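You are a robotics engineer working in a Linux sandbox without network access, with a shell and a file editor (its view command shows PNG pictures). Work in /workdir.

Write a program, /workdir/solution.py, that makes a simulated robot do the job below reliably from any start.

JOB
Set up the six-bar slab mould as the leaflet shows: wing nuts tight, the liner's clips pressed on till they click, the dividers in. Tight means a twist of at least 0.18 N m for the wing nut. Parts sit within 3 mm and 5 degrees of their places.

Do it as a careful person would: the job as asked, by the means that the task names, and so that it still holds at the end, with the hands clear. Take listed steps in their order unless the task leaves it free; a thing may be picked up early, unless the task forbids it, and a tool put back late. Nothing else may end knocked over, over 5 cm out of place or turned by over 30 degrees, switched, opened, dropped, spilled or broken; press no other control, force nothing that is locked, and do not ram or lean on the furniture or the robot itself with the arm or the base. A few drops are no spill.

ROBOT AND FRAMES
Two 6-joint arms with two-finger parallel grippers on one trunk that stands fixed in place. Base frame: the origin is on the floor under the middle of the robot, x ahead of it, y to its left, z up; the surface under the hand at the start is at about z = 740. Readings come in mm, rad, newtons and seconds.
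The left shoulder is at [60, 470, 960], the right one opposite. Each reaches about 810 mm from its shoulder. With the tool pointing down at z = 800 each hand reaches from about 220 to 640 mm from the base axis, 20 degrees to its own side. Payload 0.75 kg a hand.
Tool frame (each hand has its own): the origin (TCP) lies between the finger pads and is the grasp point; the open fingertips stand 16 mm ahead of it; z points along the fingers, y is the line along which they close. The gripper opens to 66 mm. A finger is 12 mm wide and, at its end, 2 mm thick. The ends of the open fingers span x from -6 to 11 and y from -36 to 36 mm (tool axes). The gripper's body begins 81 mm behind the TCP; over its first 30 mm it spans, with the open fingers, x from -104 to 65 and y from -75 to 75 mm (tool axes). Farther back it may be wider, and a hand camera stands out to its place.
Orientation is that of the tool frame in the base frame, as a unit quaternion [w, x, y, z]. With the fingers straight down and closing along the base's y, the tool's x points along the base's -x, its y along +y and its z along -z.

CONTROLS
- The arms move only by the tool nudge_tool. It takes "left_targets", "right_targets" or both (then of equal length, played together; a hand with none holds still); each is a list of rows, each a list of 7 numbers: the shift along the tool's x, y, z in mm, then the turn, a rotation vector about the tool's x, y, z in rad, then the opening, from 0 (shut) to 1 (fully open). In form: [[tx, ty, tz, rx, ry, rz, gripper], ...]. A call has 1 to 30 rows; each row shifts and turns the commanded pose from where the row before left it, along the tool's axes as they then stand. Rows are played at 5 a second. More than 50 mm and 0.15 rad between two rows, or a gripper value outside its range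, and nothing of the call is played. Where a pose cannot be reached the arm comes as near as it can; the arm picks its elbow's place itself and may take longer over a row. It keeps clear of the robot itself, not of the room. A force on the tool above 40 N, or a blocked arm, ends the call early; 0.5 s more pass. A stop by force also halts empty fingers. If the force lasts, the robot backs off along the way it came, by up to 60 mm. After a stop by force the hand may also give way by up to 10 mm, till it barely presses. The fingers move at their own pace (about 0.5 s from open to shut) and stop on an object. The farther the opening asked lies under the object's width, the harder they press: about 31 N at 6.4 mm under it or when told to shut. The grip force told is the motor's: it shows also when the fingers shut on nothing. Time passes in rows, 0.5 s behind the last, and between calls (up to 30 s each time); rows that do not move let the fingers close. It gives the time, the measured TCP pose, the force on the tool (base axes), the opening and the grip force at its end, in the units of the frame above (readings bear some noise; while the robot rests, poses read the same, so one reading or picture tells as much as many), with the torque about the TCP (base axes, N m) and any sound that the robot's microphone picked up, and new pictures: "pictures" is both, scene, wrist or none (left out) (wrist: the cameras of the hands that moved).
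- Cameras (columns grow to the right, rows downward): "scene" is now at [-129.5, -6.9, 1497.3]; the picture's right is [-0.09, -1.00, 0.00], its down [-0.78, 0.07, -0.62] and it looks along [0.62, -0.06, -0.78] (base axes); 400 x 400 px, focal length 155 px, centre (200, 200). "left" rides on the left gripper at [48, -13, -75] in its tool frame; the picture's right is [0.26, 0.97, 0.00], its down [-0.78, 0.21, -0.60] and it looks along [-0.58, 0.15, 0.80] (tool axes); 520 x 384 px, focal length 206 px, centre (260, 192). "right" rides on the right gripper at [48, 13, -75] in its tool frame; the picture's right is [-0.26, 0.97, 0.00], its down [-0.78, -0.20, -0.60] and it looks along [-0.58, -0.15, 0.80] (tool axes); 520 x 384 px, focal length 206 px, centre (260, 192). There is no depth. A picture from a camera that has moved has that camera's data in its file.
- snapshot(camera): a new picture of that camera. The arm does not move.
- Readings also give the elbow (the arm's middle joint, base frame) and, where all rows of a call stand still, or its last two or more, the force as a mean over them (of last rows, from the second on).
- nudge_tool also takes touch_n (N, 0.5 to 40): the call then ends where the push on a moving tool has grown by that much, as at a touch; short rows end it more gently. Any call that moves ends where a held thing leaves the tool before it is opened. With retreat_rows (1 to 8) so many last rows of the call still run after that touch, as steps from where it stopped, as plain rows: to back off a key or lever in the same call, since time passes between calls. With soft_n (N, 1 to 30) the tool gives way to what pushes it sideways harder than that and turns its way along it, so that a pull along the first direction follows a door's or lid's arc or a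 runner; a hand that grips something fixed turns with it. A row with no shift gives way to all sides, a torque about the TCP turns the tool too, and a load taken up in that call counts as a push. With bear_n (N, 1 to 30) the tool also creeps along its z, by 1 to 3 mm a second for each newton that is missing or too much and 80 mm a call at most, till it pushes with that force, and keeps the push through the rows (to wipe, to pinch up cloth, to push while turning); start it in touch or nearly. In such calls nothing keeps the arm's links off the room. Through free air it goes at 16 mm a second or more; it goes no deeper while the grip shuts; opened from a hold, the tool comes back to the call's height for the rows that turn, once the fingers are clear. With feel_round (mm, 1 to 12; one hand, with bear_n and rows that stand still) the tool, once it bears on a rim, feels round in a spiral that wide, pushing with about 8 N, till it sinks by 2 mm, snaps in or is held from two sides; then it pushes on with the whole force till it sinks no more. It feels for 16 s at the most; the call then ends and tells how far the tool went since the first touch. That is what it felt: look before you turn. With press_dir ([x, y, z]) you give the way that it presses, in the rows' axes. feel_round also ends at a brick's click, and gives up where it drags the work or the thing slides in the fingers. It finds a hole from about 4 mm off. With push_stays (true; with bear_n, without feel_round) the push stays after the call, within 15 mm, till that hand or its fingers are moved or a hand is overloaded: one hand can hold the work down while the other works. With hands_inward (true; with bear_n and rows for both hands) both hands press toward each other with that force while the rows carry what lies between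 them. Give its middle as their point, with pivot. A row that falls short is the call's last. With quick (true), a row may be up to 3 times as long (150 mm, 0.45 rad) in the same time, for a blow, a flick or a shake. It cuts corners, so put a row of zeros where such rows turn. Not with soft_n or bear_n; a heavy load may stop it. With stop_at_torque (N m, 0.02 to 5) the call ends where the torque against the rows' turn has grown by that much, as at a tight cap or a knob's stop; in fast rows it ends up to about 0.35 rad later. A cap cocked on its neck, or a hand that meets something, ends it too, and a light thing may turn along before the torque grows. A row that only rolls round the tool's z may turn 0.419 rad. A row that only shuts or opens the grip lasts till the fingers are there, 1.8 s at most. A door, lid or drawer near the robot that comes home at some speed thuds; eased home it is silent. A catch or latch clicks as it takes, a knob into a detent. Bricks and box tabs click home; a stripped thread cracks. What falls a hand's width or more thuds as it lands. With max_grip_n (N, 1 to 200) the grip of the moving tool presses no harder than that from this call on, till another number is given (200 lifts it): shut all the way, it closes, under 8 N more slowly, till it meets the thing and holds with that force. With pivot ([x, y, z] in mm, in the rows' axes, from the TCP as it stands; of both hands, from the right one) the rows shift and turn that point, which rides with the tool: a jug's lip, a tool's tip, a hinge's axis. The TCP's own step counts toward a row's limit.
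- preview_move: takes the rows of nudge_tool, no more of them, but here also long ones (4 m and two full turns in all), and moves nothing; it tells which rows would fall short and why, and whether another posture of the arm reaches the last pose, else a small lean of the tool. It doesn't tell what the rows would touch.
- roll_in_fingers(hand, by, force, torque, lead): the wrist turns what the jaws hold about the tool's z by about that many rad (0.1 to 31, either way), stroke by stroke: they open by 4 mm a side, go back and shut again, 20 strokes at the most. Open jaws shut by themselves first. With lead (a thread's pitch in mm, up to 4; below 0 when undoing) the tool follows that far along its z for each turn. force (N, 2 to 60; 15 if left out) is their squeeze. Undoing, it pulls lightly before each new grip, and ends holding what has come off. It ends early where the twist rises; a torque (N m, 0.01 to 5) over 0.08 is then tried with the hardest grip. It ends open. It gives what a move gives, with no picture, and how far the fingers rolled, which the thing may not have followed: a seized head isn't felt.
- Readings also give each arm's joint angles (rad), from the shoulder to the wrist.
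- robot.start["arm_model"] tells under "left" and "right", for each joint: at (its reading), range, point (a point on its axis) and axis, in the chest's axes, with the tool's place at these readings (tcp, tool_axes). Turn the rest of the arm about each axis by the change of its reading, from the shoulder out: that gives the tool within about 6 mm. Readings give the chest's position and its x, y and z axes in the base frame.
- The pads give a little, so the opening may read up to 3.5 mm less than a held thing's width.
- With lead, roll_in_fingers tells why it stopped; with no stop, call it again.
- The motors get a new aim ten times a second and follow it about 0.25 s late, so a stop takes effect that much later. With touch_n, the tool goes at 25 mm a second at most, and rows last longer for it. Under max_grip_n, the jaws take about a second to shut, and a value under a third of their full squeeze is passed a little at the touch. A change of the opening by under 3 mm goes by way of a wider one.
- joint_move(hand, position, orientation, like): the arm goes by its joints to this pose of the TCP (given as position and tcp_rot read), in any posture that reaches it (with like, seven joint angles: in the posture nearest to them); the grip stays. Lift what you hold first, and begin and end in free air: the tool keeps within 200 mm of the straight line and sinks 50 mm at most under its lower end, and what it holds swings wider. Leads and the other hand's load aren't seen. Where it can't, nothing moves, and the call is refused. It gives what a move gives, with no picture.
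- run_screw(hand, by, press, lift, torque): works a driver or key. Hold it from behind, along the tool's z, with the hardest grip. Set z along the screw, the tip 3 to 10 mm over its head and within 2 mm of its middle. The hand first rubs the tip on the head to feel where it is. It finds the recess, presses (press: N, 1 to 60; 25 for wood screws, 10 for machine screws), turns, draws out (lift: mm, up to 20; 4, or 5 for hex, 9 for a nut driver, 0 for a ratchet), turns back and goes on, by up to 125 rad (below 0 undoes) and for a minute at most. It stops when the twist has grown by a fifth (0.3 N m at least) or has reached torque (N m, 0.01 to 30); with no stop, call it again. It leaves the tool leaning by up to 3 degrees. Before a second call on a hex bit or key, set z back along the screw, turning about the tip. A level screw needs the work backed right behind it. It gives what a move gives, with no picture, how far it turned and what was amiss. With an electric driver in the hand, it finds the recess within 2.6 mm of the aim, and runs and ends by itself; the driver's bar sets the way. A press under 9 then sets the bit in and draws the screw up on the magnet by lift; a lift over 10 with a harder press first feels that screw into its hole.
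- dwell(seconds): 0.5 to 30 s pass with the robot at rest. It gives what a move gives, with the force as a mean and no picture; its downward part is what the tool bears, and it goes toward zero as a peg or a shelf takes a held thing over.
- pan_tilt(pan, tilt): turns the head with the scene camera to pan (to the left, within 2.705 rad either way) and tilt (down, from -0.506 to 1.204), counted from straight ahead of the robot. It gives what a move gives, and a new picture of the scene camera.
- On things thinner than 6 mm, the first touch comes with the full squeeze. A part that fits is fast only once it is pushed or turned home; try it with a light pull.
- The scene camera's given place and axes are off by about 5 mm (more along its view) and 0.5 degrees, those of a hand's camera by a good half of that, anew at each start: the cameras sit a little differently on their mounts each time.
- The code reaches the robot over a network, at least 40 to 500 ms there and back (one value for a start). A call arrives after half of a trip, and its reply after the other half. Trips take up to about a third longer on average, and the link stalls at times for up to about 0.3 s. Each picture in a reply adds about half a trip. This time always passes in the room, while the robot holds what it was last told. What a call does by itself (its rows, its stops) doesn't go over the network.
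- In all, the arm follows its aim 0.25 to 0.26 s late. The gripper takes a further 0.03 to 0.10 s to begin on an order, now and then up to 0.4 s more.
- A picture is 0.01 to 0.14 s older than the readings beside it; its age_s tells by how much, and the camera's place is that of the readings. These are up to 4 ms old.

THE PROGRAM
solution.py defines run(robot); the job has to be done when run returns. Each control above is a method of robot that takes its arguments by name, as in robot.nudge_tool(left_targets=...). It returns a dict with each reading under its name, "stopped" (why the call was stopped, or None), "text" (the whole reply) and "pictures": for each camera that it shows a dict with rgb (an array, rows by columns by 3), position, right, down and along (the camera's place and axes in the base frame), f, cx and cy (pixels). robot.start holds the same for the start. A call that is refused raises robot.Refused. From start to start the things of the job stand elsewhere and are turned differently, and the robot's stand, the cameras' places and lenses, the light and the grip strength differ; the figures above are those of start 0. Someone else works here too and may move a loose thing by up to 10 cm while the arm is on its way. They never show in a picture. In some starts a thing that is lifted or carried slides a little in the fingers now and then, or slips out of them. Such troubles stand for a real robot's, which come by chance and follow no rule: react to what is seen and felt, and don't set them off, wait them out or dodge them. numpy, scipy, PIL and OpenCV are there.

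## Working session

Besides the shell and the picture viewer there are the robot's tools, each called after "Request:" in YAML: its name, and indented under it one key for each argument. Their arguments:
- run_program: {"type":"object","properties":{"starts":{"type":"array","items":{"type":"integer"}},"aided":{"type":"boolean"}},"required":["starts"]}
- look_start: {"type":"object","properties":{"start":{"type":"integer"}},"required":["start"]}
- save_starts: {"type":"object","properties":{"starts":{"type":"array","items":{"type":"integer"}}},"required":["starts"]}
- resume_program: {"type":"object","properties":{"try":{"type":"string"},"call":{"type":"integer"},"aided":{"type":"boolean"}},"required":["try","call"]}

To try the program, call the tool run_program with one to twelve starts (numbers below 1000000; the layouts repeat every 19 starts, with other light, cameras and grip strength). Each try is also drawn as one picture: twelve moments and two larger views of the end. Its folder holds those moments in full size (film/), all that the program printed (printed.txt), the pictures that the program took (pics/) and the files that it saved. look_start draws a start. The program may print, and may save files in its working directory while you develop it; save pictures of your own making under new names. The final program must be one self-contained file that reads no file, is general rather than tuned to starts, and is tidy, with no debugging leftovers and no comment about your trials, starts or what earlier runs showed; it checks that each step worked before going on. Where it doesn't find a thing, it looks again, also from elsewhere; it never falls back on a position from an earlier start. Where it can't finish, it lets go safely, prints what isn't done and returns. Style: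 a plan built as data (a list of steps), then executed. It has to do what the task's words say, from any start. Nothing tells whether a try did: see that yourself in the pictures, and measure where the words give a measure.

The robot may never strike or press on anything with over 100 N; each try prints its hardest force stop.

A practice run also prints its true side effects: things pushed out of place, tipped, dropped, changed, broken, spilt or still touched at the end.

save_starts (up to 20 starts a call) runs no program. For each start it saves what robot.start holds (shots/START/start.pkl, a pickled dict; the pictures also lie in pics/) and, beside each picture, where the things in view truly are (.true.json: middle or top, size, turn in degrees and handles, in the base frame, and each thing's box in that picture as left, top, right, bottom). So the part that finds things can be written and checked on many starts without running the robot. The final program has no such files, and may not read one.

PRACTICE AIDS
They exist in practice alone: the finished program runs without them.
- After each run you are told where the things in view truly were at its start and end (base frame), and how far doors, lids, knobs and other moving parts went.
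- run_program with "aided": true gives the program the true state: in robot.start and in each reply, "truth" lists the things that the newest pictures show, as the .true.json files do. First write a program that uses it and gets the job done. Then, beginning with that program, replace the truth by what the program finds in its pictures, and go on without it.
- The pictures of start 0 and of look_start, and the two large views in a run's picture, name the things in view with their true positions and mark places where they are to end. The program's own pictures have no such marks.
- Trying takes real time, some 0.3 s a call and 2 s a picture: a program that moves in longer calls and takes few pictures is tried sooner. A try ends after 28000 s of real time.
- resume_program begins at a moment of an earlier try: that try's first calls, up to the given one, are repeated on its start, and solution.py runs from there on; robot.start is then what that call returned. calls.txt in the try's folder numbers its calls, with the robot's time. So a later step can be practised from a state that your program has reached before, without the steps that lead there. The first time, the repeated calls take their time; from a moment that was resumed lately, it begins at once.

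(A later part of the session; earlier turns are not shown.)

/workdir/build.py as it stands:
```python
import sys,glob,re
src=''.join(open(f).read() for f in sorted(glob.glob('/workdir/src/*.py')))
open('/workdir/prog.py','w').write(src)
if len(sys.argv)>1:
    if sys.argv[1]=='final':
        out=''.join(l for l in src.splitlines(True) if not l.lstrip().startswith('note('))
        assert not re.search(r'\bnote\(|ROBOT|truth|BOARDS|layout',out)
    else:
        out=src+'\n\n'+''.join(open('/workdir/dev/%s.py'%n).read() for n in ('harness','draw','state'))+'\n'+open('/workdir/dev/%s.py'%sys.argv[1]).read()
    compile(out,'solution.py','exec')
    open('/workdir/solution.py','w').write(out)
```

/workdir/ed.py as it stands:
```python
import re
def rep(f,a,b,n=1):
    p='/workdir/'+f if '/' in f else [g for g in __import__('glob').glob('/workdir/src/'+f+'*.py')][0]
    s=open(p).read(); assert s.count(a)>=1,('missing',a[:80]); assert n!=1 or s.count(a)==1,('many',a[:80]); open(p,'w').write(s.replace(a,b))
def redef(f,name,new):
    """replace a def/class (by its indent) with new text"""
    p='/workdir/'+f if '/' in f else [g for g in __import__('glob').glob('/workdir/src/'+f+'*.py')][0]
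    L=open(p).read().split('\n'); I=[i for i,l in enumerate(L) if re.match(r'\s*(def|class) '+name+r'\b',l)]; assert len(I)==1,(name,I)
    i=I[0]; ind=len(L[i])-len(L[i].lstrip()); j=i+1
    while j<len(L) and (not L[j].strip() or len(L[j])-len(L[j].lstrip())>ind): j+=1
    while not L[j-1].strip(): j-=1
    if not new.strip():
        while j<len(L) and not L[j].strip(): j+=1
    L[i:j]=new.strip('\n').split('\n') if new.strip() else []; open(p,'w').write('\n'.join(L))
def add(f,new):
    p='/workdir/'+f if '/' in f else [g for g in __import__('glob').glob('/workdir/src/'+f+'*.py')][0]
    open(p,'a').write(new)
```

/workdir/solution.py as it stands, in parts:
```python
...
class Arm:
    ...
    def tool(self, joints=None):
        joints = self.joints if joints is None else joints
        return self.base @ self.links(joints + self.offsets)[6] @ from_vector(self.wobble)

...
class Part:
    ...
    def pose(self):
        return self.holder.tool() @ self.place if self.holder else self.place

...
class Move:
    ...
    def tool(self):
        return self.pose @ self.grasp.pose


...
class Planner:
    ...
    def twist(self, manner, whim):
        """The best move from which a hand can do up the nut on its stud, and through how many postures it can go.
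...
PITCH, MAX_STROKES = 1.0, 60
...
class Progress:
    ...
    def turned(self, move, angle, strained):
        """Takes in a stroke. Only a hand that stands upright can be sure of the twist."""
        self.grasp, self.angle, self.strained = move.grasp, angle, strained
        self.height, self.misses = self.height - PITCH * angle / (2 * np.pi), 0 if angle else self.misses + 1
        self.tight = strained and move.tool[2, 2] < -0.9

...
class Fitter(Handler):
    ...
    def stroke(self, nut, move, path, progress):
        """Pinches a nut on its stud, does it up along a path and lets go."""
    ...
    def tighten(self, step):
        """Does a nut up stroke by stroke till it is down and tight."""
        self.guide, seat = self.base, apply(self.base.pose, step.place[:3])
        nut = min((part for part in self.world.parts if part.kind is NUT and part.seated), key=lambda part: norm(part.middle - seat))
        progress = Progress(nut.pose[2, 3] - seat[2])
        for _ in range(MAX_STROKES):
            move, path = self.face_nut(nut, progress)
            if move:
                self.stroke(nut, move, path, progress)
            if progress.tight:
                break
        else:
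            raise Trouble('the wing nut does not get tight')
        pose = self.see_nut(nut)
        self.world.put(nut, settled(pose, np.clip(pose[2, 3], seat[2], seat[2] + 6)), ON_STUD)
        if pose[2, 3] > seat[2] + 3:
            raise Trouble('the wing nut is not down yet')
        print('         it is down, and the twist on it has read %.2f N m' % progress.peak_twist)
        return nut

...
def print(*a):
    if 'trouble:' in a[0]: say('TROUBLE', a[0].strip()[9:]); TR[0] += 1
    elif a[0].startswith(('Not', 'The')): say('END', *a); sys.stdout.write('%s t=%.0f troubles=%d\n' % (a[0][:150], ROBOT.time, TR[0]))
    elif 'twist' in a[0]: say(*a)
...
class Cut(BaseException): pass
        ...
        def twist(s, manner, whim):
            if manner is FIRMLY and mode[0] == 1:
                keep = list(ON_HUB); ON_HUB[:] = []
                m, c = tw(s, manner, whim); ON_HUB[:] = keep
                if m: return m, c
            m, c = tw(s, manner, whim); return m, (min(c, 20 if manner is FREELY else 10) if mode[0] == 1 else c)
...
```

```bash
cd /workdir; grep -h -B1 "it is down" runs/05[89]_start*/log.txt | grep " nut " | cut -c1-170; for r in runs/05[2-4]_start*; do grep -h -B1 "^STEP \(start\|put in the liner\)" $r/log.txt | grep " nut " | sed -E 's/.*array\(\[ *([-0-9.]+),? +([-0-9.]+),? +([-0-9.]+) *\]\).*\(array\(\[(.*)\]\).*/\3/' | tr '\n' ' '; done; grep -h "not down" runs/05*/log.txt runs/057*/printed.txt | wc -l
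```

```text
  [278 618s] nut [(84.2184978055594, 291, array([0.04, 0.01, 0.32]), np.float64(104.90955432144271))] (array([-36., 128.,  86.]), -75.0, 0)
  [401 888s] nut [(82.5427290243622, 259, array([-0.21, -0.05,  0.38]), np.float64(-57.54312622168783))] (array([ -35., -128.,   86.]), -58.0, 0)
  [318 670s] nut [(86.36373229879669, 279, array([-0.17, -0.06,  0.08]), np.float64(170.9561597853518))] (array([-35., 129.,  86.]), 170.0, 0)
  [467 972s] nut [(82.9829292151595, 280, array([ 0.2 , -0.41,  0.14]), np.float64(114.82091699862949))] (array([ -35., -127.,   86.]), -65.0, 0)
  [278 616s] nut [(85.12242578833667, 258, array([-0.22, -0.11,  0.13]), np.float64(-125.1511172823778))] (array([-35., 129.,  86.]), 55.0, 0)
  [438 966s] nut [(81.72995704808258, 288, array([-0.48, -0.46,  0.67]), np.float64(168.75510586404886))] (array([ -32., -128.,   86.]), -11.0, 0)
  [168 420s] nut [(88.43865980778295, 289, array([-0.03, -0.12,  0.12]), np.float64(-132.11523002461053))] (array([-33., 129.,  86.]), -132.0, 0)
  [333 755s] nut [(83.59391373530995, 300, array([-0.04, -0.23, -0.1 ]), np.float64(81.77920873620619))] (array([ -35., -129.,   86.]), 82.0, 0)
  [180 429s] nut [(88.85576958061468, 264, array([0.38, 0.08, 0.09]), np.float64(7.355629437411244))] (array([-34., 129.,  86.]), 8.0, 0)
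  [387 848s] nut [(80.01245568453045, 287, array([-0.35,  0.23, -0.05]), np.float64(-89.30590171693805))] (array([ -35., -128.,   86.]), -89.0, 0)
  [298 701s] nut [(83.57938531399428, 249, array([ 0.64, -0.43, -0.2 ]), np.float64(112.47350509150098))] (array([118., 127.,  86.]), 112.0, 2)
  [387 911s] nut [(75.3740068376877, 271, array([ 1.15, -0.43,  2.78]), np.float64(-73.49960216965847))] (array([ 113., -129.,   88.]), -73.0, 2)
  [330 778s] nut [(76.5950240843221, 217, array([ 0.54, -0.85, -0.09]), np.float64(-57.61882518356696))] (array([116., 128.,  86.]), -58.0, 0)
  [543 1290s] nut [(75.78802053464227, 304, array([-0.37, -0.28,  0.09]), np.float64(-5.90336909126129))] (array([ 117., -127.,   86.]), 174.0, 0)
  [299 642s] nut [(82.59096344989099, 300, array([-0.17,  0.05,  0.09]), np.float64(-46.88848083443312))] (array([116., 127.,  86.]), 133.0, 0)
  [540 1151s] nut [(80.18919016380457, 279, array([-0.18, -0.17,  0.24]), np.float64(-177.44019565161008))] (array([ 116., -129.,   86.]), -178.0, 0)
  [312 770s] nut [(69.97626233672808, 302, array([-0.48,  0.35,  0.29]), np.float64(-54.885815743164194))] (array([116., 127.,  86.]), 125.0, 0)
  [571 1372s] nut [(84.31225980676228, 261, array([-0.27,  0.12, -0.15]), np.float64(-172.18377812872663))] (array([ 117., -128.,   86.]), -173.0, 0)
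STEP start the near left wing nut [154 364s cpu 77 mem 415]   [219 556s] nut 84.5 307 [0.1 0.2 0.3] -78.1 (array([-35., 129.,  86.]), 101.0, 0) STEP start the near right wing nut [219 556s cpu 91 mem 415] STEP start the near right wing nut [240 619s cpu 103 mem 415]   [306 818s] nut 89.4 293 [ 0.1 -0.1 -0.2] 70.4 (array([ -35., -128.,   86.]), 72.0, 0) STEP start the far left wing nut [306 818s cpu 117 mem 415] STEP start the near left wing nut [191 376s cpu 103 mem 416]   [267 569s] nut 81.8 287 [-0. -0.2 0.4] -86.2 (array([-35., 129.,  86.]), 93.0, 0) STEP start the near right wing nut [267 569s cpu 121 mem 416]   [346 775s] nut 81.1 318 [ 0.3 -0. 0.1] 67.3 (array([ -34., -127.,   86.]), -112.0, 0) STEP start the far left wing nut [346 775s cpu 146 mem 416]   [555 1192s] nut 77.0 222 [ 0. -0.5 0.1] 131.6 (array([115., 129.,  86.]), -49.0, 0) STEP start the far right wing nut [555 1192s cpu 169 mem 416]   [766 1617s] nut 76.4 249 [ 0.9 -0.4 0.4] -0.6 (array([ 114., -128.,   86.]), -1.0, 0) STEP start the near left wing nut [273 523s cpu 143 mem 414]   [344 704s] nut 73.6 237 [0.2 0.4 0.4] 112.6 (array([-34., 129.,  86.]), -68.0, 0) STEP start the near right wing nut [344 704s cpu 159 mem 414]   [411 880s] nut 84.4 261 [ 0.1 -0.1 0. ] -23.0 (array([ -35., -128.,   86.]), 156.0, 0) STEP start the far left wing nut [411 880s cpu 176 mem 414] STEP start the near left wing nut [175 352s cpu 94 mem 412]   [241 527s] nut 82.4 258 [-0.1 0.1 0.1] 8.8 (array([-35., 129.,  86.]), 10.0, 0) STEP start the near right wing nut [241 527s cpu 110 mem 412]   [321 734s] nut 85.4 279 [-0.5 -0.3 0.1] -19.6 (array([ -35., -128.,   86.]), -21.0, 0) STEP start the far left wing nut [321 734s cpu 131 mem 412]   [479 1057s] nut 75.5 291 [ 0.7 -0.2 0.3] 121.3 (array([113., 129.,  86.]), -59.0, 0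) STEP start the far right wing nut [479 1057s cpu 149 mem 412] TROUBLE start the far right wing nut: the thread of the wing nut does not catch STEP start the far right wing nut [530 1165s cpu 165 mem 412]   [773 1622s] nut 77.2 282 [ 0.9 0. -0.1] -163.3 (array([ 113., -129.,   86.]), 16.0, 0) STEP start the near left wing nut [151 302s cpu 76 mem 414]   [218 477s] nut 84.4 331 [0.5 0.1 0.1] 106.3 (array([-35., 128.,  86.]), -74.0, 0) STEP start the near right wing nut [218 477s cpu 93 mem 414]   [290 665s] nut 72.9 280 [ 0.3 -0.3 0. ] -87.9 (array([ -35., -129.,   86.]), -87.0, 0) STEP start the far left wing nut [290 665s cpu 112 mem 414]   [412 933s] nut 81.6 239 [ 0.6 -0.2 -0. ] 107.0 (array([113., 129.,  86.]), 106.0, 0) STEP start the far right wing nut [412 933s cpu 131 mem 414]   [595 1322s] nut 77.8 290 [ 0.6 -0.6 0.2] 3.0 (array([ 113., -129.,   86.]), 3.0, 0) STEP start the near left wing nut [166 405s cpu 94 mem 413]   [256 648s] nut 83.1 256 [ 0.1 -0.2 0.2] 50.5 (array([-35., 129.,  86.]), -130.0, 0) STEP start the near right wing nut [256 648s cpu 113 mem 413]   [337 890s] nut 87.4 308 [ 0.3 -0.2 -0.1] 14.0 (array([ -35., -128.,   86.]), 13.0, 0) STEP start the far left wing nut [337 890s cpu 139 mem 413]   [554 1430s] nut 67.9 306 [-0.3 -0.3 -0.1] 125.9 (array([115., 128.,  86.]), -54.0, 0) STEP start the far right wing nut [554 1430s cpu 167 mem 413] STEP start the far right wing nut [562 1455s cpu 171 mem 413]   [567 1474s] found wing nut 68.6 [-107.8 440.2 -0.6] 2.3 STEP start the far right wing nut [567 1474s cpu 177 mem 413] STEP start the near left wing nut [50 146s cpu 39 mem 414]   [60 188s] found wing nut 87.5 [-179. 138.8 -0.1] 0.5 STEP start the near left wing nut [60 188s cpu 53 mem 414] STEP start the near left wing nut [57 157s cpu 43 mem 416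] STEP start the near left wing nut [57 162s cpu 43 mem 409] STEP start the near left wing nut [57 162s cpu 64 mem 415] STEP start the far left wing nut [65 161s cpu 39 mem 417] STEP start the far right wing nut [70 184s cpu 43 mem 415] STEP start the near left wing nut [164 349s cpu 78 mem 410]   [247 572s] nut 84.0 258 [ 0.7 -0.5 0.5] -131.5 (array([-35., 129.,  86.]), 48.0, 0) STEP start the near right wing nut [247 572s cpu 95 mem 410]   [331 803s] nut 87.0 287 [ 0.3 -0.3 0.1] 8.8 (array([ -35., -127.,   86.]), 8.0, 0) STEP start the far left wing nut [331 803s cpu 116 mem 410]   [580 1385s] nut 81.7 239 [0.2 0. 0.5] 119.0 (array([116., 126.,  86.]), 118.0, 0) STEP start the far right wing nut [580 1385s cpu 148 mem 410]   [707 1688s] nut 86.6 281 [-0. 0. 0.1] -5.0 (array([ 113., -130.,   86.]), 174.0, 0) STEP start the near left wing nut [148 318s cpu 73 mem 409]   [217 509s] nut 84.2 264 [ 0. -0.2 0.2] -68.7 (array([-35., 128.,  86.]), -69.0, 0) STEP start the near right wing nut [217 509s cpu 89 mem 409]   [289 705s] nut 80.5 263 [ 0.2 -0.8 0.3] 135.4 (array([ -35., -128.,   86.]), -45.0, 0) STEP start the far left wing nut [289 705s cpu 105 mem 409]   [529 1222s] nut 80.1 205 [ 0.3 -0.2 0.2] 128.9 (array([115., 129.,  86.]), -52.0, 0) STEP start the far right wing nut [529 1222s cpu 133 mem 409]   [751 1705s] nut 66.4 273 [ 0.7 -0.2 0.2] 176.6 (array([ 114., -129.,   86.]), 176.0, 0) STEP start the near left wing nut [145 333s cpu 81 mem 413]   [185 434s] found wing nut 68.5 [ 10.1 121.4 19.8] 108.2 STEP start the near left wing nut [185 434s cpu 116 mem 413]   [250 638s] nut 80.1 275 [0.1 0.1 0. ] -158.9 (array([-34., 129.,  86.]), -159.0, 0) STEP start the near right wing nut [250 638s cpu 130 mem 413]   [318 835s] nut 84.0 255 [-0.2 -0.1 0.1] -85.9 (array([ -35.,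 -127.,   86.]), 95.0, 0) STEP start the far left wing nut [318 835s cpu 147 mem 413]   [434 1111s] nut 67.9 304 [ 1.1 0. -0. ] -64.8 (array([115., 128.,  86.]), 114.0, 0) STEP start the far right wing nut [434 1111s cpu 163 mem 413] TROUBLE start the far right wing nut: no wing nut can be brought to its place STEP start the far right wing nut [457 1190s cpu 170 mem 413] TROUBLE start the far right wing nut: no wing nut can be brought to its place STEP start the far right wing nut [479 1262s cpu 175 mem 413] TROUBLE start the far right wing nut: no wing nut can be brought to its place STEP start the far right wing nut [501 1333s cpu 180 mem 413] STEP start the near left wing nut [153 343s cpu 79 mem 415]   [219 528s] nut 79.8 276 [-0.4 -0.4 0.1] -111.0 (array([-35., 129.,  86.]), 69.0, 0) STEP start the near right wing nut [219 528s cpu 97 mem 415]   [300 752s] nut 86.9 285 [-0.2 -0.4 0.3] 0.2 (array([ -35., -128.,   86.]), 0.0, 0) STEP start the far left wing nut [300 752s cpu 120 mem 415]   [486 1154s] nut 76.3 300 [ 1. -0.3 0.3] 120.2 (array([113., 129.,  86.]), -59.0, 0) STEP start the far right wing nut [486 1154s cpu 143 mem 415]   [735 1688s] nut 77.1 225 [ 0.6 -0.5 0.7] -175.3 (array([ 116., -126.,   86.]), 5.0, 0) STEP start the near left wing nut [132 265s cpu 67 mem 413]   [198 443s] nut 85.6 334 [-0.1 0.4 0.1] 138.4 (array([-33., 129.,  86.]), 138.0, 0) STEP start the near right wing nut [198 443s cpu 84 mem 413]   [272 630s] nut 81.3 279 [-0.1 -0.2 0.3] 94.4 (array([ -35., -128.,   86.]), -85.0, 0) STEP start the far left wing nut [272 630s cpu 100 mem 413]   [339 807s] nut 85.4 315 [0. 0.3 0.3] 6.9 (array([115., 128.,  86.]), 8.0, 0) STEP start the far right wing nut [339 807s cpu 113 mem 413]   [541 1226s] nut 73.3 283 [ 0.5 -0. 0.3] -172.0 (array([ 115.,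 -129.,   86.]), -171.0, 0) STEP start the near left wing nut [159 339s cpu 91 mem 417]   [225 520s] nut 89.3 293 [0.4 0. 0.2] 100.6 (array([-35., 128.,  86.]), 100.0, 0) STEP start the near right wing nut [225 520s cpu 106 mem 417]   [304 726s] nut 84.7 311 [ 0.3 -0.3 0.1] -4.4 (array([ -35., -129.,   86.]), -4.0, 0) STEP start the far left wing nut [304 726s cpu 127 mem 417]   [541 1232s] nut 82.6 243 [ 0.7 -0.2 0.2] -67.7 (array([116., 126.,  86.]), -68.0, 0) STEP start the far right wing nut [541 1232s cpu 159 mem 417]   [664 1506s] nut 80.9 272 [ 0.4 0.1 -0.3] -11.8 (array([ 114., -130.,   86.]), 168.0, 0) 2
```

```bash
cd /workdir; cat > p15.py <<'EOF'
from ed import *
rep('i_', '''"""Takes in a stroke. Only a hand that stands upright can be sure of the twist."""''', '''"""Takes in a stroke. One high twist settles it only for an upright hand on the hub of a nut that is down."""''')
rep('i_', "self.tight = strained and move.tool[2, 2] < -0.9", "self.tight = strained and move.tool[2, 2] < -0.9 and move.grasp.firm and self.height < 0.7 * PITCH")
rep('i_', "if pose[2, 3] > seat[2] + 3:", "if pose[2, 3] > seat[2] + 1.5:")
EOF
python3 p15.py; python3 build.py final && python3 lint.py; cp -r src src_060; cp solution.py final_060.py; sed -n '/^class Progress/,/^class Handler/p' solution.py; grep -n "open(\|skip.txt" solution.py; python3 -c "
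import importlib.util,time;t=time.time()
s=importlib.util.spec_from_file_location('s','solution.py');m=importlib.util.module_from_spec(s);import sys;sys.modules['s']=m;s.loader.exec_module(m);print('ok',time.time()-t)"
```

```text
unused cost in by_table
once run
once numpy
once Y
2662 lines; longest 159
class Progress:
    """How far a nut has been done up. The signs that it is tight are a high twist, and its staying behind the hand.
    Fingers slip round the hub at about the twist that is asked for, so that is only a weak sign."""

    def __init__(self, height):
        self.height, self.signs = height, []  # over its seat; the height and the weight of each sign
        self.grasp, self.angle, self.strained = None, 0.0, False  # of the last stroke
        self.misses, self.peak_twist, self.tight = 0, 0.0, False

    @property
    def well_past(self):
        """Whether it has gone a twentieth of a turn since the first sign."""
        return bool(self.signs) and self.signs[0][0] - self.height > PITCH / 20

    @property
    def manner(self):
        if self.signs:
            return GENTLY if self.well_past else FIRMLY
        return GENTLY if self.height < 0.7 * PITCH else FREELY

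    def turned(self, move, angle, strained):
        """Takes in a stroke. One high twist settles it only for an upright hand on the hub of a nut that is down."""
        self.grasp, self.angle, self.strained = move.grasp, angle, strained
        self.height, self.misses = self.height - PITCH * angle / (2 * np.pi), 0 if angle else self.misses + 1
        self.tight = strained and move.tool[2, 2] < -0.9 and move.grasp.firm and self.height < 0.7 * PITCH

    def lagged(self, lag):
        """Takes in how far the nut is seen to have stayed behind in the last stroke."""
        self.height += PITCH * lag / (2 * np.pi)
        self.signs = [sign for sign in self.signs if abs(sign[0] - self.height) < PITCH / 5]
        if self.strained or 0 < 0.7 * self.angle < lag < self.angle + 8 * DEGREE:
            self.signs.append((self.height, 3 if self.strained or not self.grasp.slip else 1))
            self.tight = self.well_past or sum(weight for _, weight in self.signs) > 8


class Handler(Finder):
ok 0.6147820949554443
```

Request:
run_program:
  starts: [300,301,302,303,304,305]
  aided: false

```text
start 300: the program ran to its end; ended at 1907 s after 772 calls; force stops 0; side effects: none; picture: runs/060_start300/film.png
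truly, at the start (base frame, mm): long wall middle [432.0, 265.0, 780.0], turned 0.0 degrees; end wall middle [502.0, 380.0, 780.0], turned 0.0 degrees; long wall middle [432.0, 320.0, 780.0], turned 0.0 degrees; end wall middle [502.0, 440.0, 780.0], turned 0.0 degrees; small liner middle [525.0, -317.0, 780.0], turned 147.0 degrees; long divider middle [397.0, -230.0, 780.0], turned -90.0 degrees; short divider middle [352.0, -230.0, 780.0], turned -90.0 degrees; short divider middle [307.0, -230.0, 780.0], turned -90.0 degrees; wing nut middle [267.0, 173.0, 749.0], turned 143.0 degrees; wing nut middle [574.0, 519.0, 749.0], turned 54.0 degrees; wing nut middle [449.0, 567.0, 749.0], turned -176.0 degrees; wing nut middle [326.0, 185.0, 758.0], turned 116.0 degrees; liner clip middle [380.0, 460.0, 763.0], turned -104.0 degrees; liner clip middle [554.0, -136.0, 763.0], turned 142.0 degrees; liner clip middle [317.0, 35.0, 763.0], turned 90.0 degrees; liner clip middle [496.0, -150.0, 763.0], turned -21.0 degrees
truly, at the end (base frame, mm): long wall middle [545.0, 68.0, 794.0], turned 89.0 degrees; end wall middle [472.0, 171.0, 794.0], turned -1.0 degrees; long wall middle [397.0, 71.0, 794.0], turned -91.0 degrees; end wall middle [470.0, -33.0, 794.0], turned 179.0 degrees; small liner middle [471.0, 68.0, 794.0], turned 89.0 degrees; long divider middle [471.0, 67.0, 795.0], turned 89.0 degrees; short divider middle [471.0, 38.0, 795.0], turned -1.0 degrees; short divider middle [472.0, 98.0, 795.0], turned -1.0 degrees; wing nut middle [544.0, -59.0, 835.0], turned -174.0 degrees; wing nut middle [398.0, 198.0, 835.0], turned -96.0 degrees; wing nut middle [546.0, 197.0, 835.0], turned 70.0 degrees; liner clip middle [541.0, 4.0, 824.0], turned -91.0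 degrees; liner clip middle [401.0, 131.0, 824.0], turned 89.0 degrees; liner clip middle [544.0, 128.0, 824.0], turned -90.0 degrees; liner clip middle [398.0, 7.0, 824.0], turned 90.0 degrees
    0 s  find the parts
   80 s  put on the far long wall
  149 s  put on the near long wall
  225 s  put in the right end wall
  276 s  put in the left end wall
  312 s  start the near left wing nut
         trouble: the fingers missed the wing nut
  342 s  start the near left wing nut
  386 s  tighten the near left wing nut
         it is down, and the twist on it has read 0.57 N m
  538 s  start the near right wing nut
  583 s  tighten the near right wing nut
         it is down, and the twist on it has read 0.57 N m
  739 s  start the far left wing nut
  783 s  tighten the far left wing nut
         it is down, and the twist on it has read 0.51 N m
  934 s  start the far right wing nut
 1025 s  tighten the far right wing nut
         it is down, and the twist on it has read 0.57 N m
 1353 s  put in the liner
 1390 s  press on the far right clip
 1448 s  press on the far left clip
 1584 s  press on the near right clip
 1618 s  press on the near left clip
 1702 s  put in the long divider
 1770 s  put in the left short divider
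 1826 s  put in the right short divider
 1880 s  check the mould
The mould is set up.

start 301: the program ran to its end; ended at 1881 s after 839 calls; force stops 0; side effects: none; picture: runs/060_start301/film.png
truly, at the start (base frame, mm): long wall middle [482.0, 165.0, 780.0], turned 0.0 degrees; end wall middle [552.0, 280.0, 780.0], turned 0.0 degrees; long wall middle [524.0, 223.0, 780.0], turned 176.0 degrees; end wall middle [552.0, 340.0, 780.0], turned 0.0 degrees; small liner middle [595.0, -417.0, 780.0], turned 136.0 degrees; long divider middle [447.0, -330.0, 780.0], turned -90.0 degrees; short divider middle [402.0, -330.0, 780.0], turned -90.0 degrees; short divider middle [357.0, -330.0, 780.0], turned -90.0 degrees; wing nut middle [650.0, 414.0, 749.0], turned 92.0 degrees; wing nut middle [447.0, 386.0, 758.0], turned -178.0 degrees; wing nut middle [385.0, 126.0, 758.0], turned -150.0 degrees; liner clip middle [316.0, 340.0, 754.0], turned 180.0 degrees; liner clip middle [339.0, -35.0, 763.0], turned 176.0 degrees; liner clip middle [321.0, 75.0, 759.0], turned 113.0 degrees; liner clip middle [368.0, -224.0, 763.0], turned 167.0 degrees; slab mould board middle [482.0, -30.0, 755.0], turned -90.0 degrees
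truly, at the end (base frame, mm): long wall middle [449.0, -31.0, 794.0], turned -90.0 degrees; end wall middle [524.0, 70.0, 794.0], turned 0.0 degrees; long wall middle [597.0, -31.0, 794.0], turned 90.0 degrees; end wall middle [523.0, -132.0, 794.0], turned 180.0 degrees; small liner middle [522.0, -30.0, 794.0], turned 90.0 degrees; long divider middle [522.0, -31.0, 795.0], turned 90.0 degrees; short divider middle [522.0, -62.0, 795.0], turned 0.0 degrees; short divider middle [523.0, -1.0, 795.0], turned 0.0 degrees; wing nut middle [596.0, -158.0, 835.0], turned -4.0 degrees; wing nut middle [448.0, -158.0, 835.0], turned -37.0 degrees; liner clip middle [594.0, 31.0, 824.0], turned 90.0 degrees; liner clip middle [594.0, -93.0, 824.0], turned 90.0 degrees; liner clip middle [451.0, 32.0, 824.0], turned -90.0 degrees; liner clip middle [451.0, -92.0, 824.0], turned -90.0 degrees
    0 s  find the parts
   73 s  put on the far long wall
  173 s  put on the near long wall
  210 s  put in the right end wall
  278 s  put in the left end wall
  312 s  start the near left wing nut
         trouble: the fingers missed the wing nut
  333 s  start the near left wing nut
         trouble: the wing nut is not where it was
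  351 s  start the near left wing nut
  392 s  tighten the near left wing nut
         it is down, and the twist on it has read 0.51 N m
  536 s  start the near right wing nut
  610 s  tighten the near right wing nut
         it is down, and the twist on it has read 0.51 N m
  748 s  start the far left wing nut
  786 s  tighten the far left wing nut
         it is down, and the twist on it has read 0.50 N m
 1167 s  start the far right wing nut
 1230 s  tighten the far right wing nut
         it is down, and the twist on it has read 0.55 N m
 1484 s  put in the liner
 1533 s  press on the far right clip
 1593 s  press on the far left clip
 1634 s  press on the near right clip
 1672 s  press on the near left clip
 1701 s  put in the long divider
 1748 s  put in the left short divider
 1799 s  put in the right short divider
 1858 s  check the mould
The mould is set up.

start 302: the program ran to its end; ended at 2142 s after 998 calls; force stops 0; side effects: none; picture: runs/060_start302/film.png
truly, at the start (base frame, mm): long wall middle [482.0, 115.0, 780.0], turned 0.0 degrees; end wall middle [552.0, 230.0, 780.0], turned 0.0 degrees; long wall middle [482.0, 170.0, 780.0], turned 0.0 degrees; end wall middle [552.0, 290.0, 780.0], turned 0.0 degrees; small liner middle [548.0, -409.0, 780.0], turned 80.0 degrees; long divider middle [447.0, -380.0, 780.0], turned -90.0 degrees; short divider middle [402.0, -380.0, 780.0], turned -90.0 degrees; short divider middle [357.0, -380.0, 780.0], turned -90.0 degrees; wing nut middle [390.0, 288.0, 758.0], turned 146.0 degrees; wing nut middle [634.0, 356.0, 749.0], turned -19.0 degrees; wing nut middle [333.0, 237.0, 758.0], turned -102.0 degrees; wing nut middle [395.0, 392.0, 749.0], turned 3.0 degrees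; liner clip middle [333.0, -33.0, 759.0], turned 114.0 degrees; liner clip middle [301.0, 68.0, 754.0], turned 21.0 degrees; liner clip middle [305.0, -248.0, 754.0], turned -64.0 degrees; liner clip middle [310.0, -332.0, 754.0], turned -36.0 degrees
truly, at the end (base frame, mm): long wall middle [448.0, -79.0, 794.0], turned -91.0 degrees; end wall middle [524.0, 22.0, 794.0], turned -1.0 degrees; long wall middle [597.0, -80.0, 794.0], turned 89.0 degrees; end wall middle [522.0, -181.0, 794.0], turned -1.0 degrees; small liner middle [523.0, -81.0, 794.0], turned 89.0 degrees; long divider middle [523.0, -82.0, 795.0], turned 89.0 degrees; short divider middle [523.0, -51.0, 795.0], turned -1.0 degrees; short divider middle [522.0, -111.0, 795.0], turned -1.0 degrees; wing nut middle [448.0, -207.0, 835.0], turned -179.0 degrees; wing nut middle [596.0, -209.0, 835.0], turned -166.0 degrees; wing nut middle [598.0, 47.0, 835.0], turned -66.0 degrees; liner clip middle [594.0, -144.0, 824.0], turned -91.0 degrees; liner clip middle [595.0, -20.0, 824.0], turned -93.0 degrees; liner clip middle [451.0, -142.0, 824.0], turned 90.0 degrees; liner clip middle [452.0, -18.0, 824.0], turned -90.0 degrees
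    0 s  find the parts
   71 s  put on the far long wall
         trouble: the long wall slipped out of the fingers
  148 s  put on the far long wall
         trouble: the right arm did not get where it was sent
  188 s  put on the far long wall
         trouble: the right arm did not get where it was sent
  196 s  put on the far long wall
         trouble: the long wall does not go in
  338 s  put on the far long wall
  384 s  put on the near long wall
         trouble: the long wall is not where it was
  408 s  put on the near long wall
  473 s  put in the right end wall
  538 s  put in the left end wall
  581 s  start the near left wing nut
  618 s  tighten the near left wing nut
         it is down, and the twist on it has read 0.53 N m
  762 s  start the near right wing nut
  830 s  tighten the near right wing nut
         it is down, and the twist on it has read 0.56 N m
  966 s  start the far left wing nut
 1024 s  tighten the far left wing nut
         it is down, and the twist on it has read 0.37 N m
 1500 s  start the far right wing nut
 1562 s  tighten the far right wing nut
         it is down, and the twist on it has read 0.55 N m
 1790 s  put in the liner
 1822 s  press on the far right clip
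 1862 s  press on the far left clip
 1904 s  press on the near right clip
 1940 s  press on the near left clip
 1980 s  put in the long divider
 2017 s  put in the left short divider
 2065 s  put in the right short divider
 2122 s  check the mould
The mould is set up.

start 303: the program ran to its end; ended at 2044 s after 856 calls; force stops 0; side effects: none; picture: runs/060_start303/film.png
truly, at the start (base frame, mm): long wall middle [482.0, 215.0, 780.0], turned 0.0 degrees; end wall middle [552.0, 330.0, 780.0], turned 0.0 degrees; long wall middle [482.0, 270.0, 780.0], turned 0.0 degrees; end wall middle [552.0, 390.0, 780.0], turned 0.0 degrees; small liner middle [590.0, -320.0, 780.0], turned 178.0 degrees; long divider middle [447.0, -280.0, 780.0], turned -90.0 degrees; short divider middle [402.0, -280.0, 780.0], turned -90.0 degrees; short divider middle [357.0, -280.0, 780.0], turned -90.0 degrees; wing nut middle [295.0, 124.0, 749.0], turned -108.0 degrees; liner clip middle [358.0, 45.0, 763.0], turned -55.0 degrees; liner clip middle [303.0, 223.0, 754.0], turned -101.0 degrees; liner clip middle [571.0, -154.0, 763.0], turned -88.0 degrees; liner clip middle [601.0, -201.0, 763.0], turned 84.0 degrees; slab mould board middle [482.0, 20.0, 755.0], turned -90.0 degrees; mould base middle [522.0, 20.0, 791.0], turned -90.0 degrees
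truly, at the end (base frame, mm): long wall middle [448.0, 20.0, 794.0], turned -90.0 degrees; end wall middle [523.0, -82.0, 794.0], turned 0.0 degrees; long wall middle [597.0, 21.0, 794.0], turned 90.0 degrees; end wall middle [522.0, 122.0, 794.0], turned 0.0 degrees; small liner middle [522.0, 19.0, 794.0], turned -90.0 degrees; long divider middle [522.0, 18.0, 795.0], turned -90.0 degrees; short divider middle [523.0, -11.0, 795.0], turned 0.0 degrees; short divider middle [522.0, 49.0, 795.0], turned 0.0 degrees; wing nut middle [598.0, -108.0, 835.0], turned -8.0 degrees; wing nut middle [449.0, 148.0, 835.0], turned 171.0 degrees; wing nut middle [597.0, 148.0, 835.0], turned 118.0 degrees; liner clip middle [594.0, -42.0, 824.0], turned -90.0 degrees; liner clip middle [593.0, 82.0, 824.0], turned 91.0 degrees; liner clip middle [450.0, 81.0, 824.0], turned -89.0 degrees; liner clip middle [451.0, -43.0, 824.0], turned 92.0 degrees
    0 s  find the parts
   78 s  put on the far long wall
  163 s  put on the near long wall
  206 s  put in the right end wall
  276 s  put in the left end wall
  315 s  start the near left wing nut
  358 s  tighten the near left wing nut
         it is down, and the twist on it has read 0.51 N m
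  506 s  start the near right wing nut
  550 s  tighten the near right wing nut
         it is down, and the twist on it has read 0.55 N m
  698 s  start the far left wing nut
  780 s  tighten the far left wing nut
         it is down, and the twist on it has read 0.51 N m
 1049 s  start the far right wing nut
 1188 s  tighten the far right wing nut
         it is down, and the twist on it has read 0.17 N m
 1558 s  put in the liner
 1596 s  press on the far right clip
 1637 s  press on the far left clip
 1737 s  press on the near right clip
 1822 s  press on the near left clip
 1868 s  put in the long divider
 1904 s  put in the left short divider
 1964 s  put in the right short divider
 2018 s  check the mould
The mould is set up.

start 304: the program ran to its end; ended at 2275 s after 997 calls; force stops 0; side effects: none; picture: runs/060_start304/film.png
truly, at the start (base frame, mm): long wall middle [482.0, 115.0, 780.0], turned 0.0 degrees; end wall middle [552.0, 230.0, 780.0], turned 0.0 degrees; long wall middle [602.0, 361.0, 771.0], turned 172.0 degrees; end wall middle [552.0, 290.0, 780.0], turned 0.0 degrees; small liner middle [584.0, -451.0, 780.0], turned -159.0 degrees; long divider middle [447.0, -380.0, 780.0], turned -90.0 degrees; short divider middle [402.0, -380.0, 780.0], turned -90.0 degrees; short divider middle [357.0, -380.0, 780.0], turned -90.0 degrees; wing nut middle [295.0, 357.0, 749.0], turned 29.0 degrees; wing nut middle [692.0, 262.0, 749.0], turned -133.0 degrees; wing nut middle [399.0, 381.0, 749.0], turned -94.0 degrees; wing nut middle [292.0, 166.0, 749.0], turned -96.0 degrees; liner clip middle [335.0, 257.0, 763.0], turned -167.0 degrees; liner clip middle [312.0, 72.0, 759.0], turned 20.0 degrees; liner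 clip middle [339.0, -275.0, 759.0], turned 85.0 degrees; liner clip middle [346.0, -212.0, 763.0], turned 142.0 degrees
truly, at the end (base frame, mm): long wall middle [448.0, -79.0, 794.0], turned -90.0 degrees; end wall middle [522.0, 22.0, 794.0], turned 0.0 degrees; long wall middle [597.0, -80.0, 794.0], turned 89.0 degrees; end wall middle [522.0, -181.0, 794.0], turned 179.0 degrees; small liner middle [522.0, -80.0, 794.0], turned -90.0 degrees; long divider middle [523.0, -79.0, 795.0], turned 90.0 degrees; short divider middle [523.0, -48.0, 795.0], turned -1.0 degrees; short divider middle [522.0, -108.0, 795.0], turned 0.0 degrees; wing nut middle [597.0, 47.0, 835.0], turned 115.0 degrees; wing nut middle [595.0, -209.0, 835.0], turned 173.0 degrees; wing nut middle [447.0, -208.0, 835.0], turned -6.0 degrees; wing nut middle [449.0, 48.0, 835.0], turned 105.0 degrees; liner clip middle [451.0, -17.0, 824.0], turned 90.0 degrees; liner clip middle [594.0, -18.0, 824.0], turned -91.0 degrees; liner clip middle [593.0, -142.0, 824.0], turned -91.0 degrees; liner clip middle [450.0, -141.0, 824.0], turned 90.0 degrees
    0 s  find the parts
   70 s  put on the far long wall
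  158 s  put on the near long wall
  196 s  put in the right end wall
  279 s  put in the left end wall
  313 s  start the near left wing nut
  353 s  tighten the near left wing nut
         it is down, and the twist on it has read 0.55 N m
  505 s  start the near right wing nut
  580 s  tighten the near right wing nut
         it is down, and the twist on it has read 0.53 N m
  719 s  start the far left wing nut
  759 s  tighten the far left wing nut
         it is down, and the twist on it has read 0.44 N m
 1285 s  start the far right wing nut
 1362 s  tighten the far right wing nut
         it is down, and the twist on it has read 0.55 N m
 1632 s  put in the liner
 1662 s  press on the far right clip
 1703 s  press on the far left clip
         trouble: the clip does not go in
 1821 s  press on the far left clip
         trouble: the clip does not go in
 1922 s  press on the far left clip
 1969 s  press on the near right clip
 2006 s  press on the near left clip
 2045 s  put in the long divider
 2084 s  put in the left short divider
 2132 s  put in the right short divider
 2200 s  check the mould
         trouble: a clip was heard to pop, so the clips were pressed again
 2259 s  check the mould
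The mould is set up.

start 305: the program ran to its end; ended at 2382 s after 1068 calls; force stops 0; side effects: none; picture: runs/060_start305/film.png
truly, at the start (base frame, mm): long wall middle [532.0, 165.0, 780.0], turned 0.0 degrees; end wall middle [602.0, 280.0, 780.0], turned 0.0 degrees; long wall middle [625.0, 209.0, 780.0], turned -1.0 degrees; end wall middle [602.0, 340.0, 780.0], turned 0.0 degrees; small liner middle [671.0, -388.0, 780.0], turned 113.0 degrees; long divider middle [497.0, -330.0, 780.0], turned -90.0 degrees; short divider middle [452.0, -330.0, 780.0], turned -90.0 degrees; short divider middle [407.0, -330.0, 780.0], turned -90.0 degrees; wing nut middle [344.0, 127.0, 749.0], turned 58.0 degrees; wing nut middle [345.0, 64.0, 749.0], turned 151.0 degrees; wing nut middle [441.0, 439.0, 749.0], turned 131.0 degrees; liner clip middle [364.0, 302.0, 759.0], turned -127.0 degrees; liner clip middle [387.0, 17.0, 759.0], turned -77.0 degrees; liner clip middle [379.0, -175.0, 759.0], turned -51.0 degrees; slab mould board middle [532.0, -30.0, 755.0], turned -90.0 degrees; mould base middle [572.0, -30.0, 791.0], turned -90.0 degrees
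truly, at the end (base frame, mm): long wall middle [648.0, -29.0, 794.0], turned -90.0 degrees; end wall middle [575.0, 71.0, 794.0], turned 0.0 degrees; long wall middle [500.0, -31.0, 794.0], turned -90.0 degrees; end wall middle [574.0, -132.0, 794.0], turned -179.0 degrees; small liner middle [573.0, -29.0, 794.0], turned 90.0 degrees; long divider middle [573.0, -30.0, 795.0], turned -90.0 degrees; short divider middle [573.0, -59.0, 795.0], turned 0.0 degrees; short divider middle [573.0, 1.0, 795.0], turned 0.0 degrees; wing nut middle [500.0, -158.0, 835.0], turned -43.0 degrees; wing nut middle [500.0, 98.0, 835.0], turned -75.0 degrees; wing nut middle [648.0, -158.0, 835.0], turned 177.0 degrees; wing nut middle [648.0, 98.0, 835.0], turned -68.0 degrees; liner clip middle [645.0, 33.0, 824.0], turned 90.0 degrees; liner clip middle [502.0, 33.0, 824.0], turned -90.0 degrees; liner clip middle [645.0, -91.0, 824.0], turned -91.0 degrees; liner clip middle [502.0, -91.0, 824.0], turned 90.0 degrees
    0 s  find the parts
   72 s  put on the far long wall
  151 s  put on the near long wall
  196 s  put in the right end wall
  263 s  put in the left end wall
  295 s  start the near left wing nut
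  340 s  tighten the near left wing nut
         it is down, and the twist on it has read 0.62 N m
  484 s  start the near right wing nut
  512 s  tighten the near right wing nut
         it is down, and the twist on it has read 0.59 N m
  652 s  start the far left wing nut
  688 s  tighten the far left wing nut
         it is down, and the twist on it has read 0.17 N m
 1238 s  start the far right wing nut
         trouble: the wing nut is not where it was
 1293 s  start the far right wing nut
 1373 s  tighten the far right wing nut
         it is down, and the twist on it has read 0.56 N m
 1762 s  put in the liner
 1795 s  press on the far right clip
 1852 s  press on the far left clip
         trouble: the clip is not where it was
 1873 s  press on the far left clip
         trouble: the clip is not where it was
 1892 s  press on the far left clip
         trouble: the clip is not where it was
 1912 s  press on the far left clip
         trouble: the clip is not where it was
 1932 s  press on the far left clip
         trouble: the clip is not where it was
 1951 s  press on the far left clip
         trouble: the clip is not where it was
 1972 s  press on the far left clip
 2050 s  press on the near right clip
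 2082 s  press on the near left clip
 2149 s  put in the long divider
 2184 s  put in the left short divider
 2248 s  put in the right short divider
 2306 s  check the mould
         trouble: a clip was heard to pop, so the clips were pressed again
 2348 s  check the mould
The mould is set up.
```

```bash
cd /workdir; ls runs/060_start305 runs/060_start305/pics | head -20; head -5 runs/060_start305/calls.txt | cut -c1-300; for s in 300 301 302 303 304 305; do echo "== $s"; grep -i "snap\b\|pop\|thud\|crack" runs/060_start$s/calls.txt | grep -v snapshot | cut -c1-200 | head -12; done
```

```text
runs/060_start305:
calls.txt
film
film.png
pics
printed.txt
solution.py

runs/060_start305/pics:
000_left.json
000_left.png
000_right.json
000_right.png
000_scene.json
000_scene.png
006_scene.json
006_scene.png
008_left.json
008_left.png
009_left.json
1 1.0 s joint_move
2 3.3 s nudge_tool
3 4.2 s joint_move
4 7.2 s nudge_tool
5 7.4 s snapshot
== 300
== 301
== 302
== 303
== 304
== 305
```

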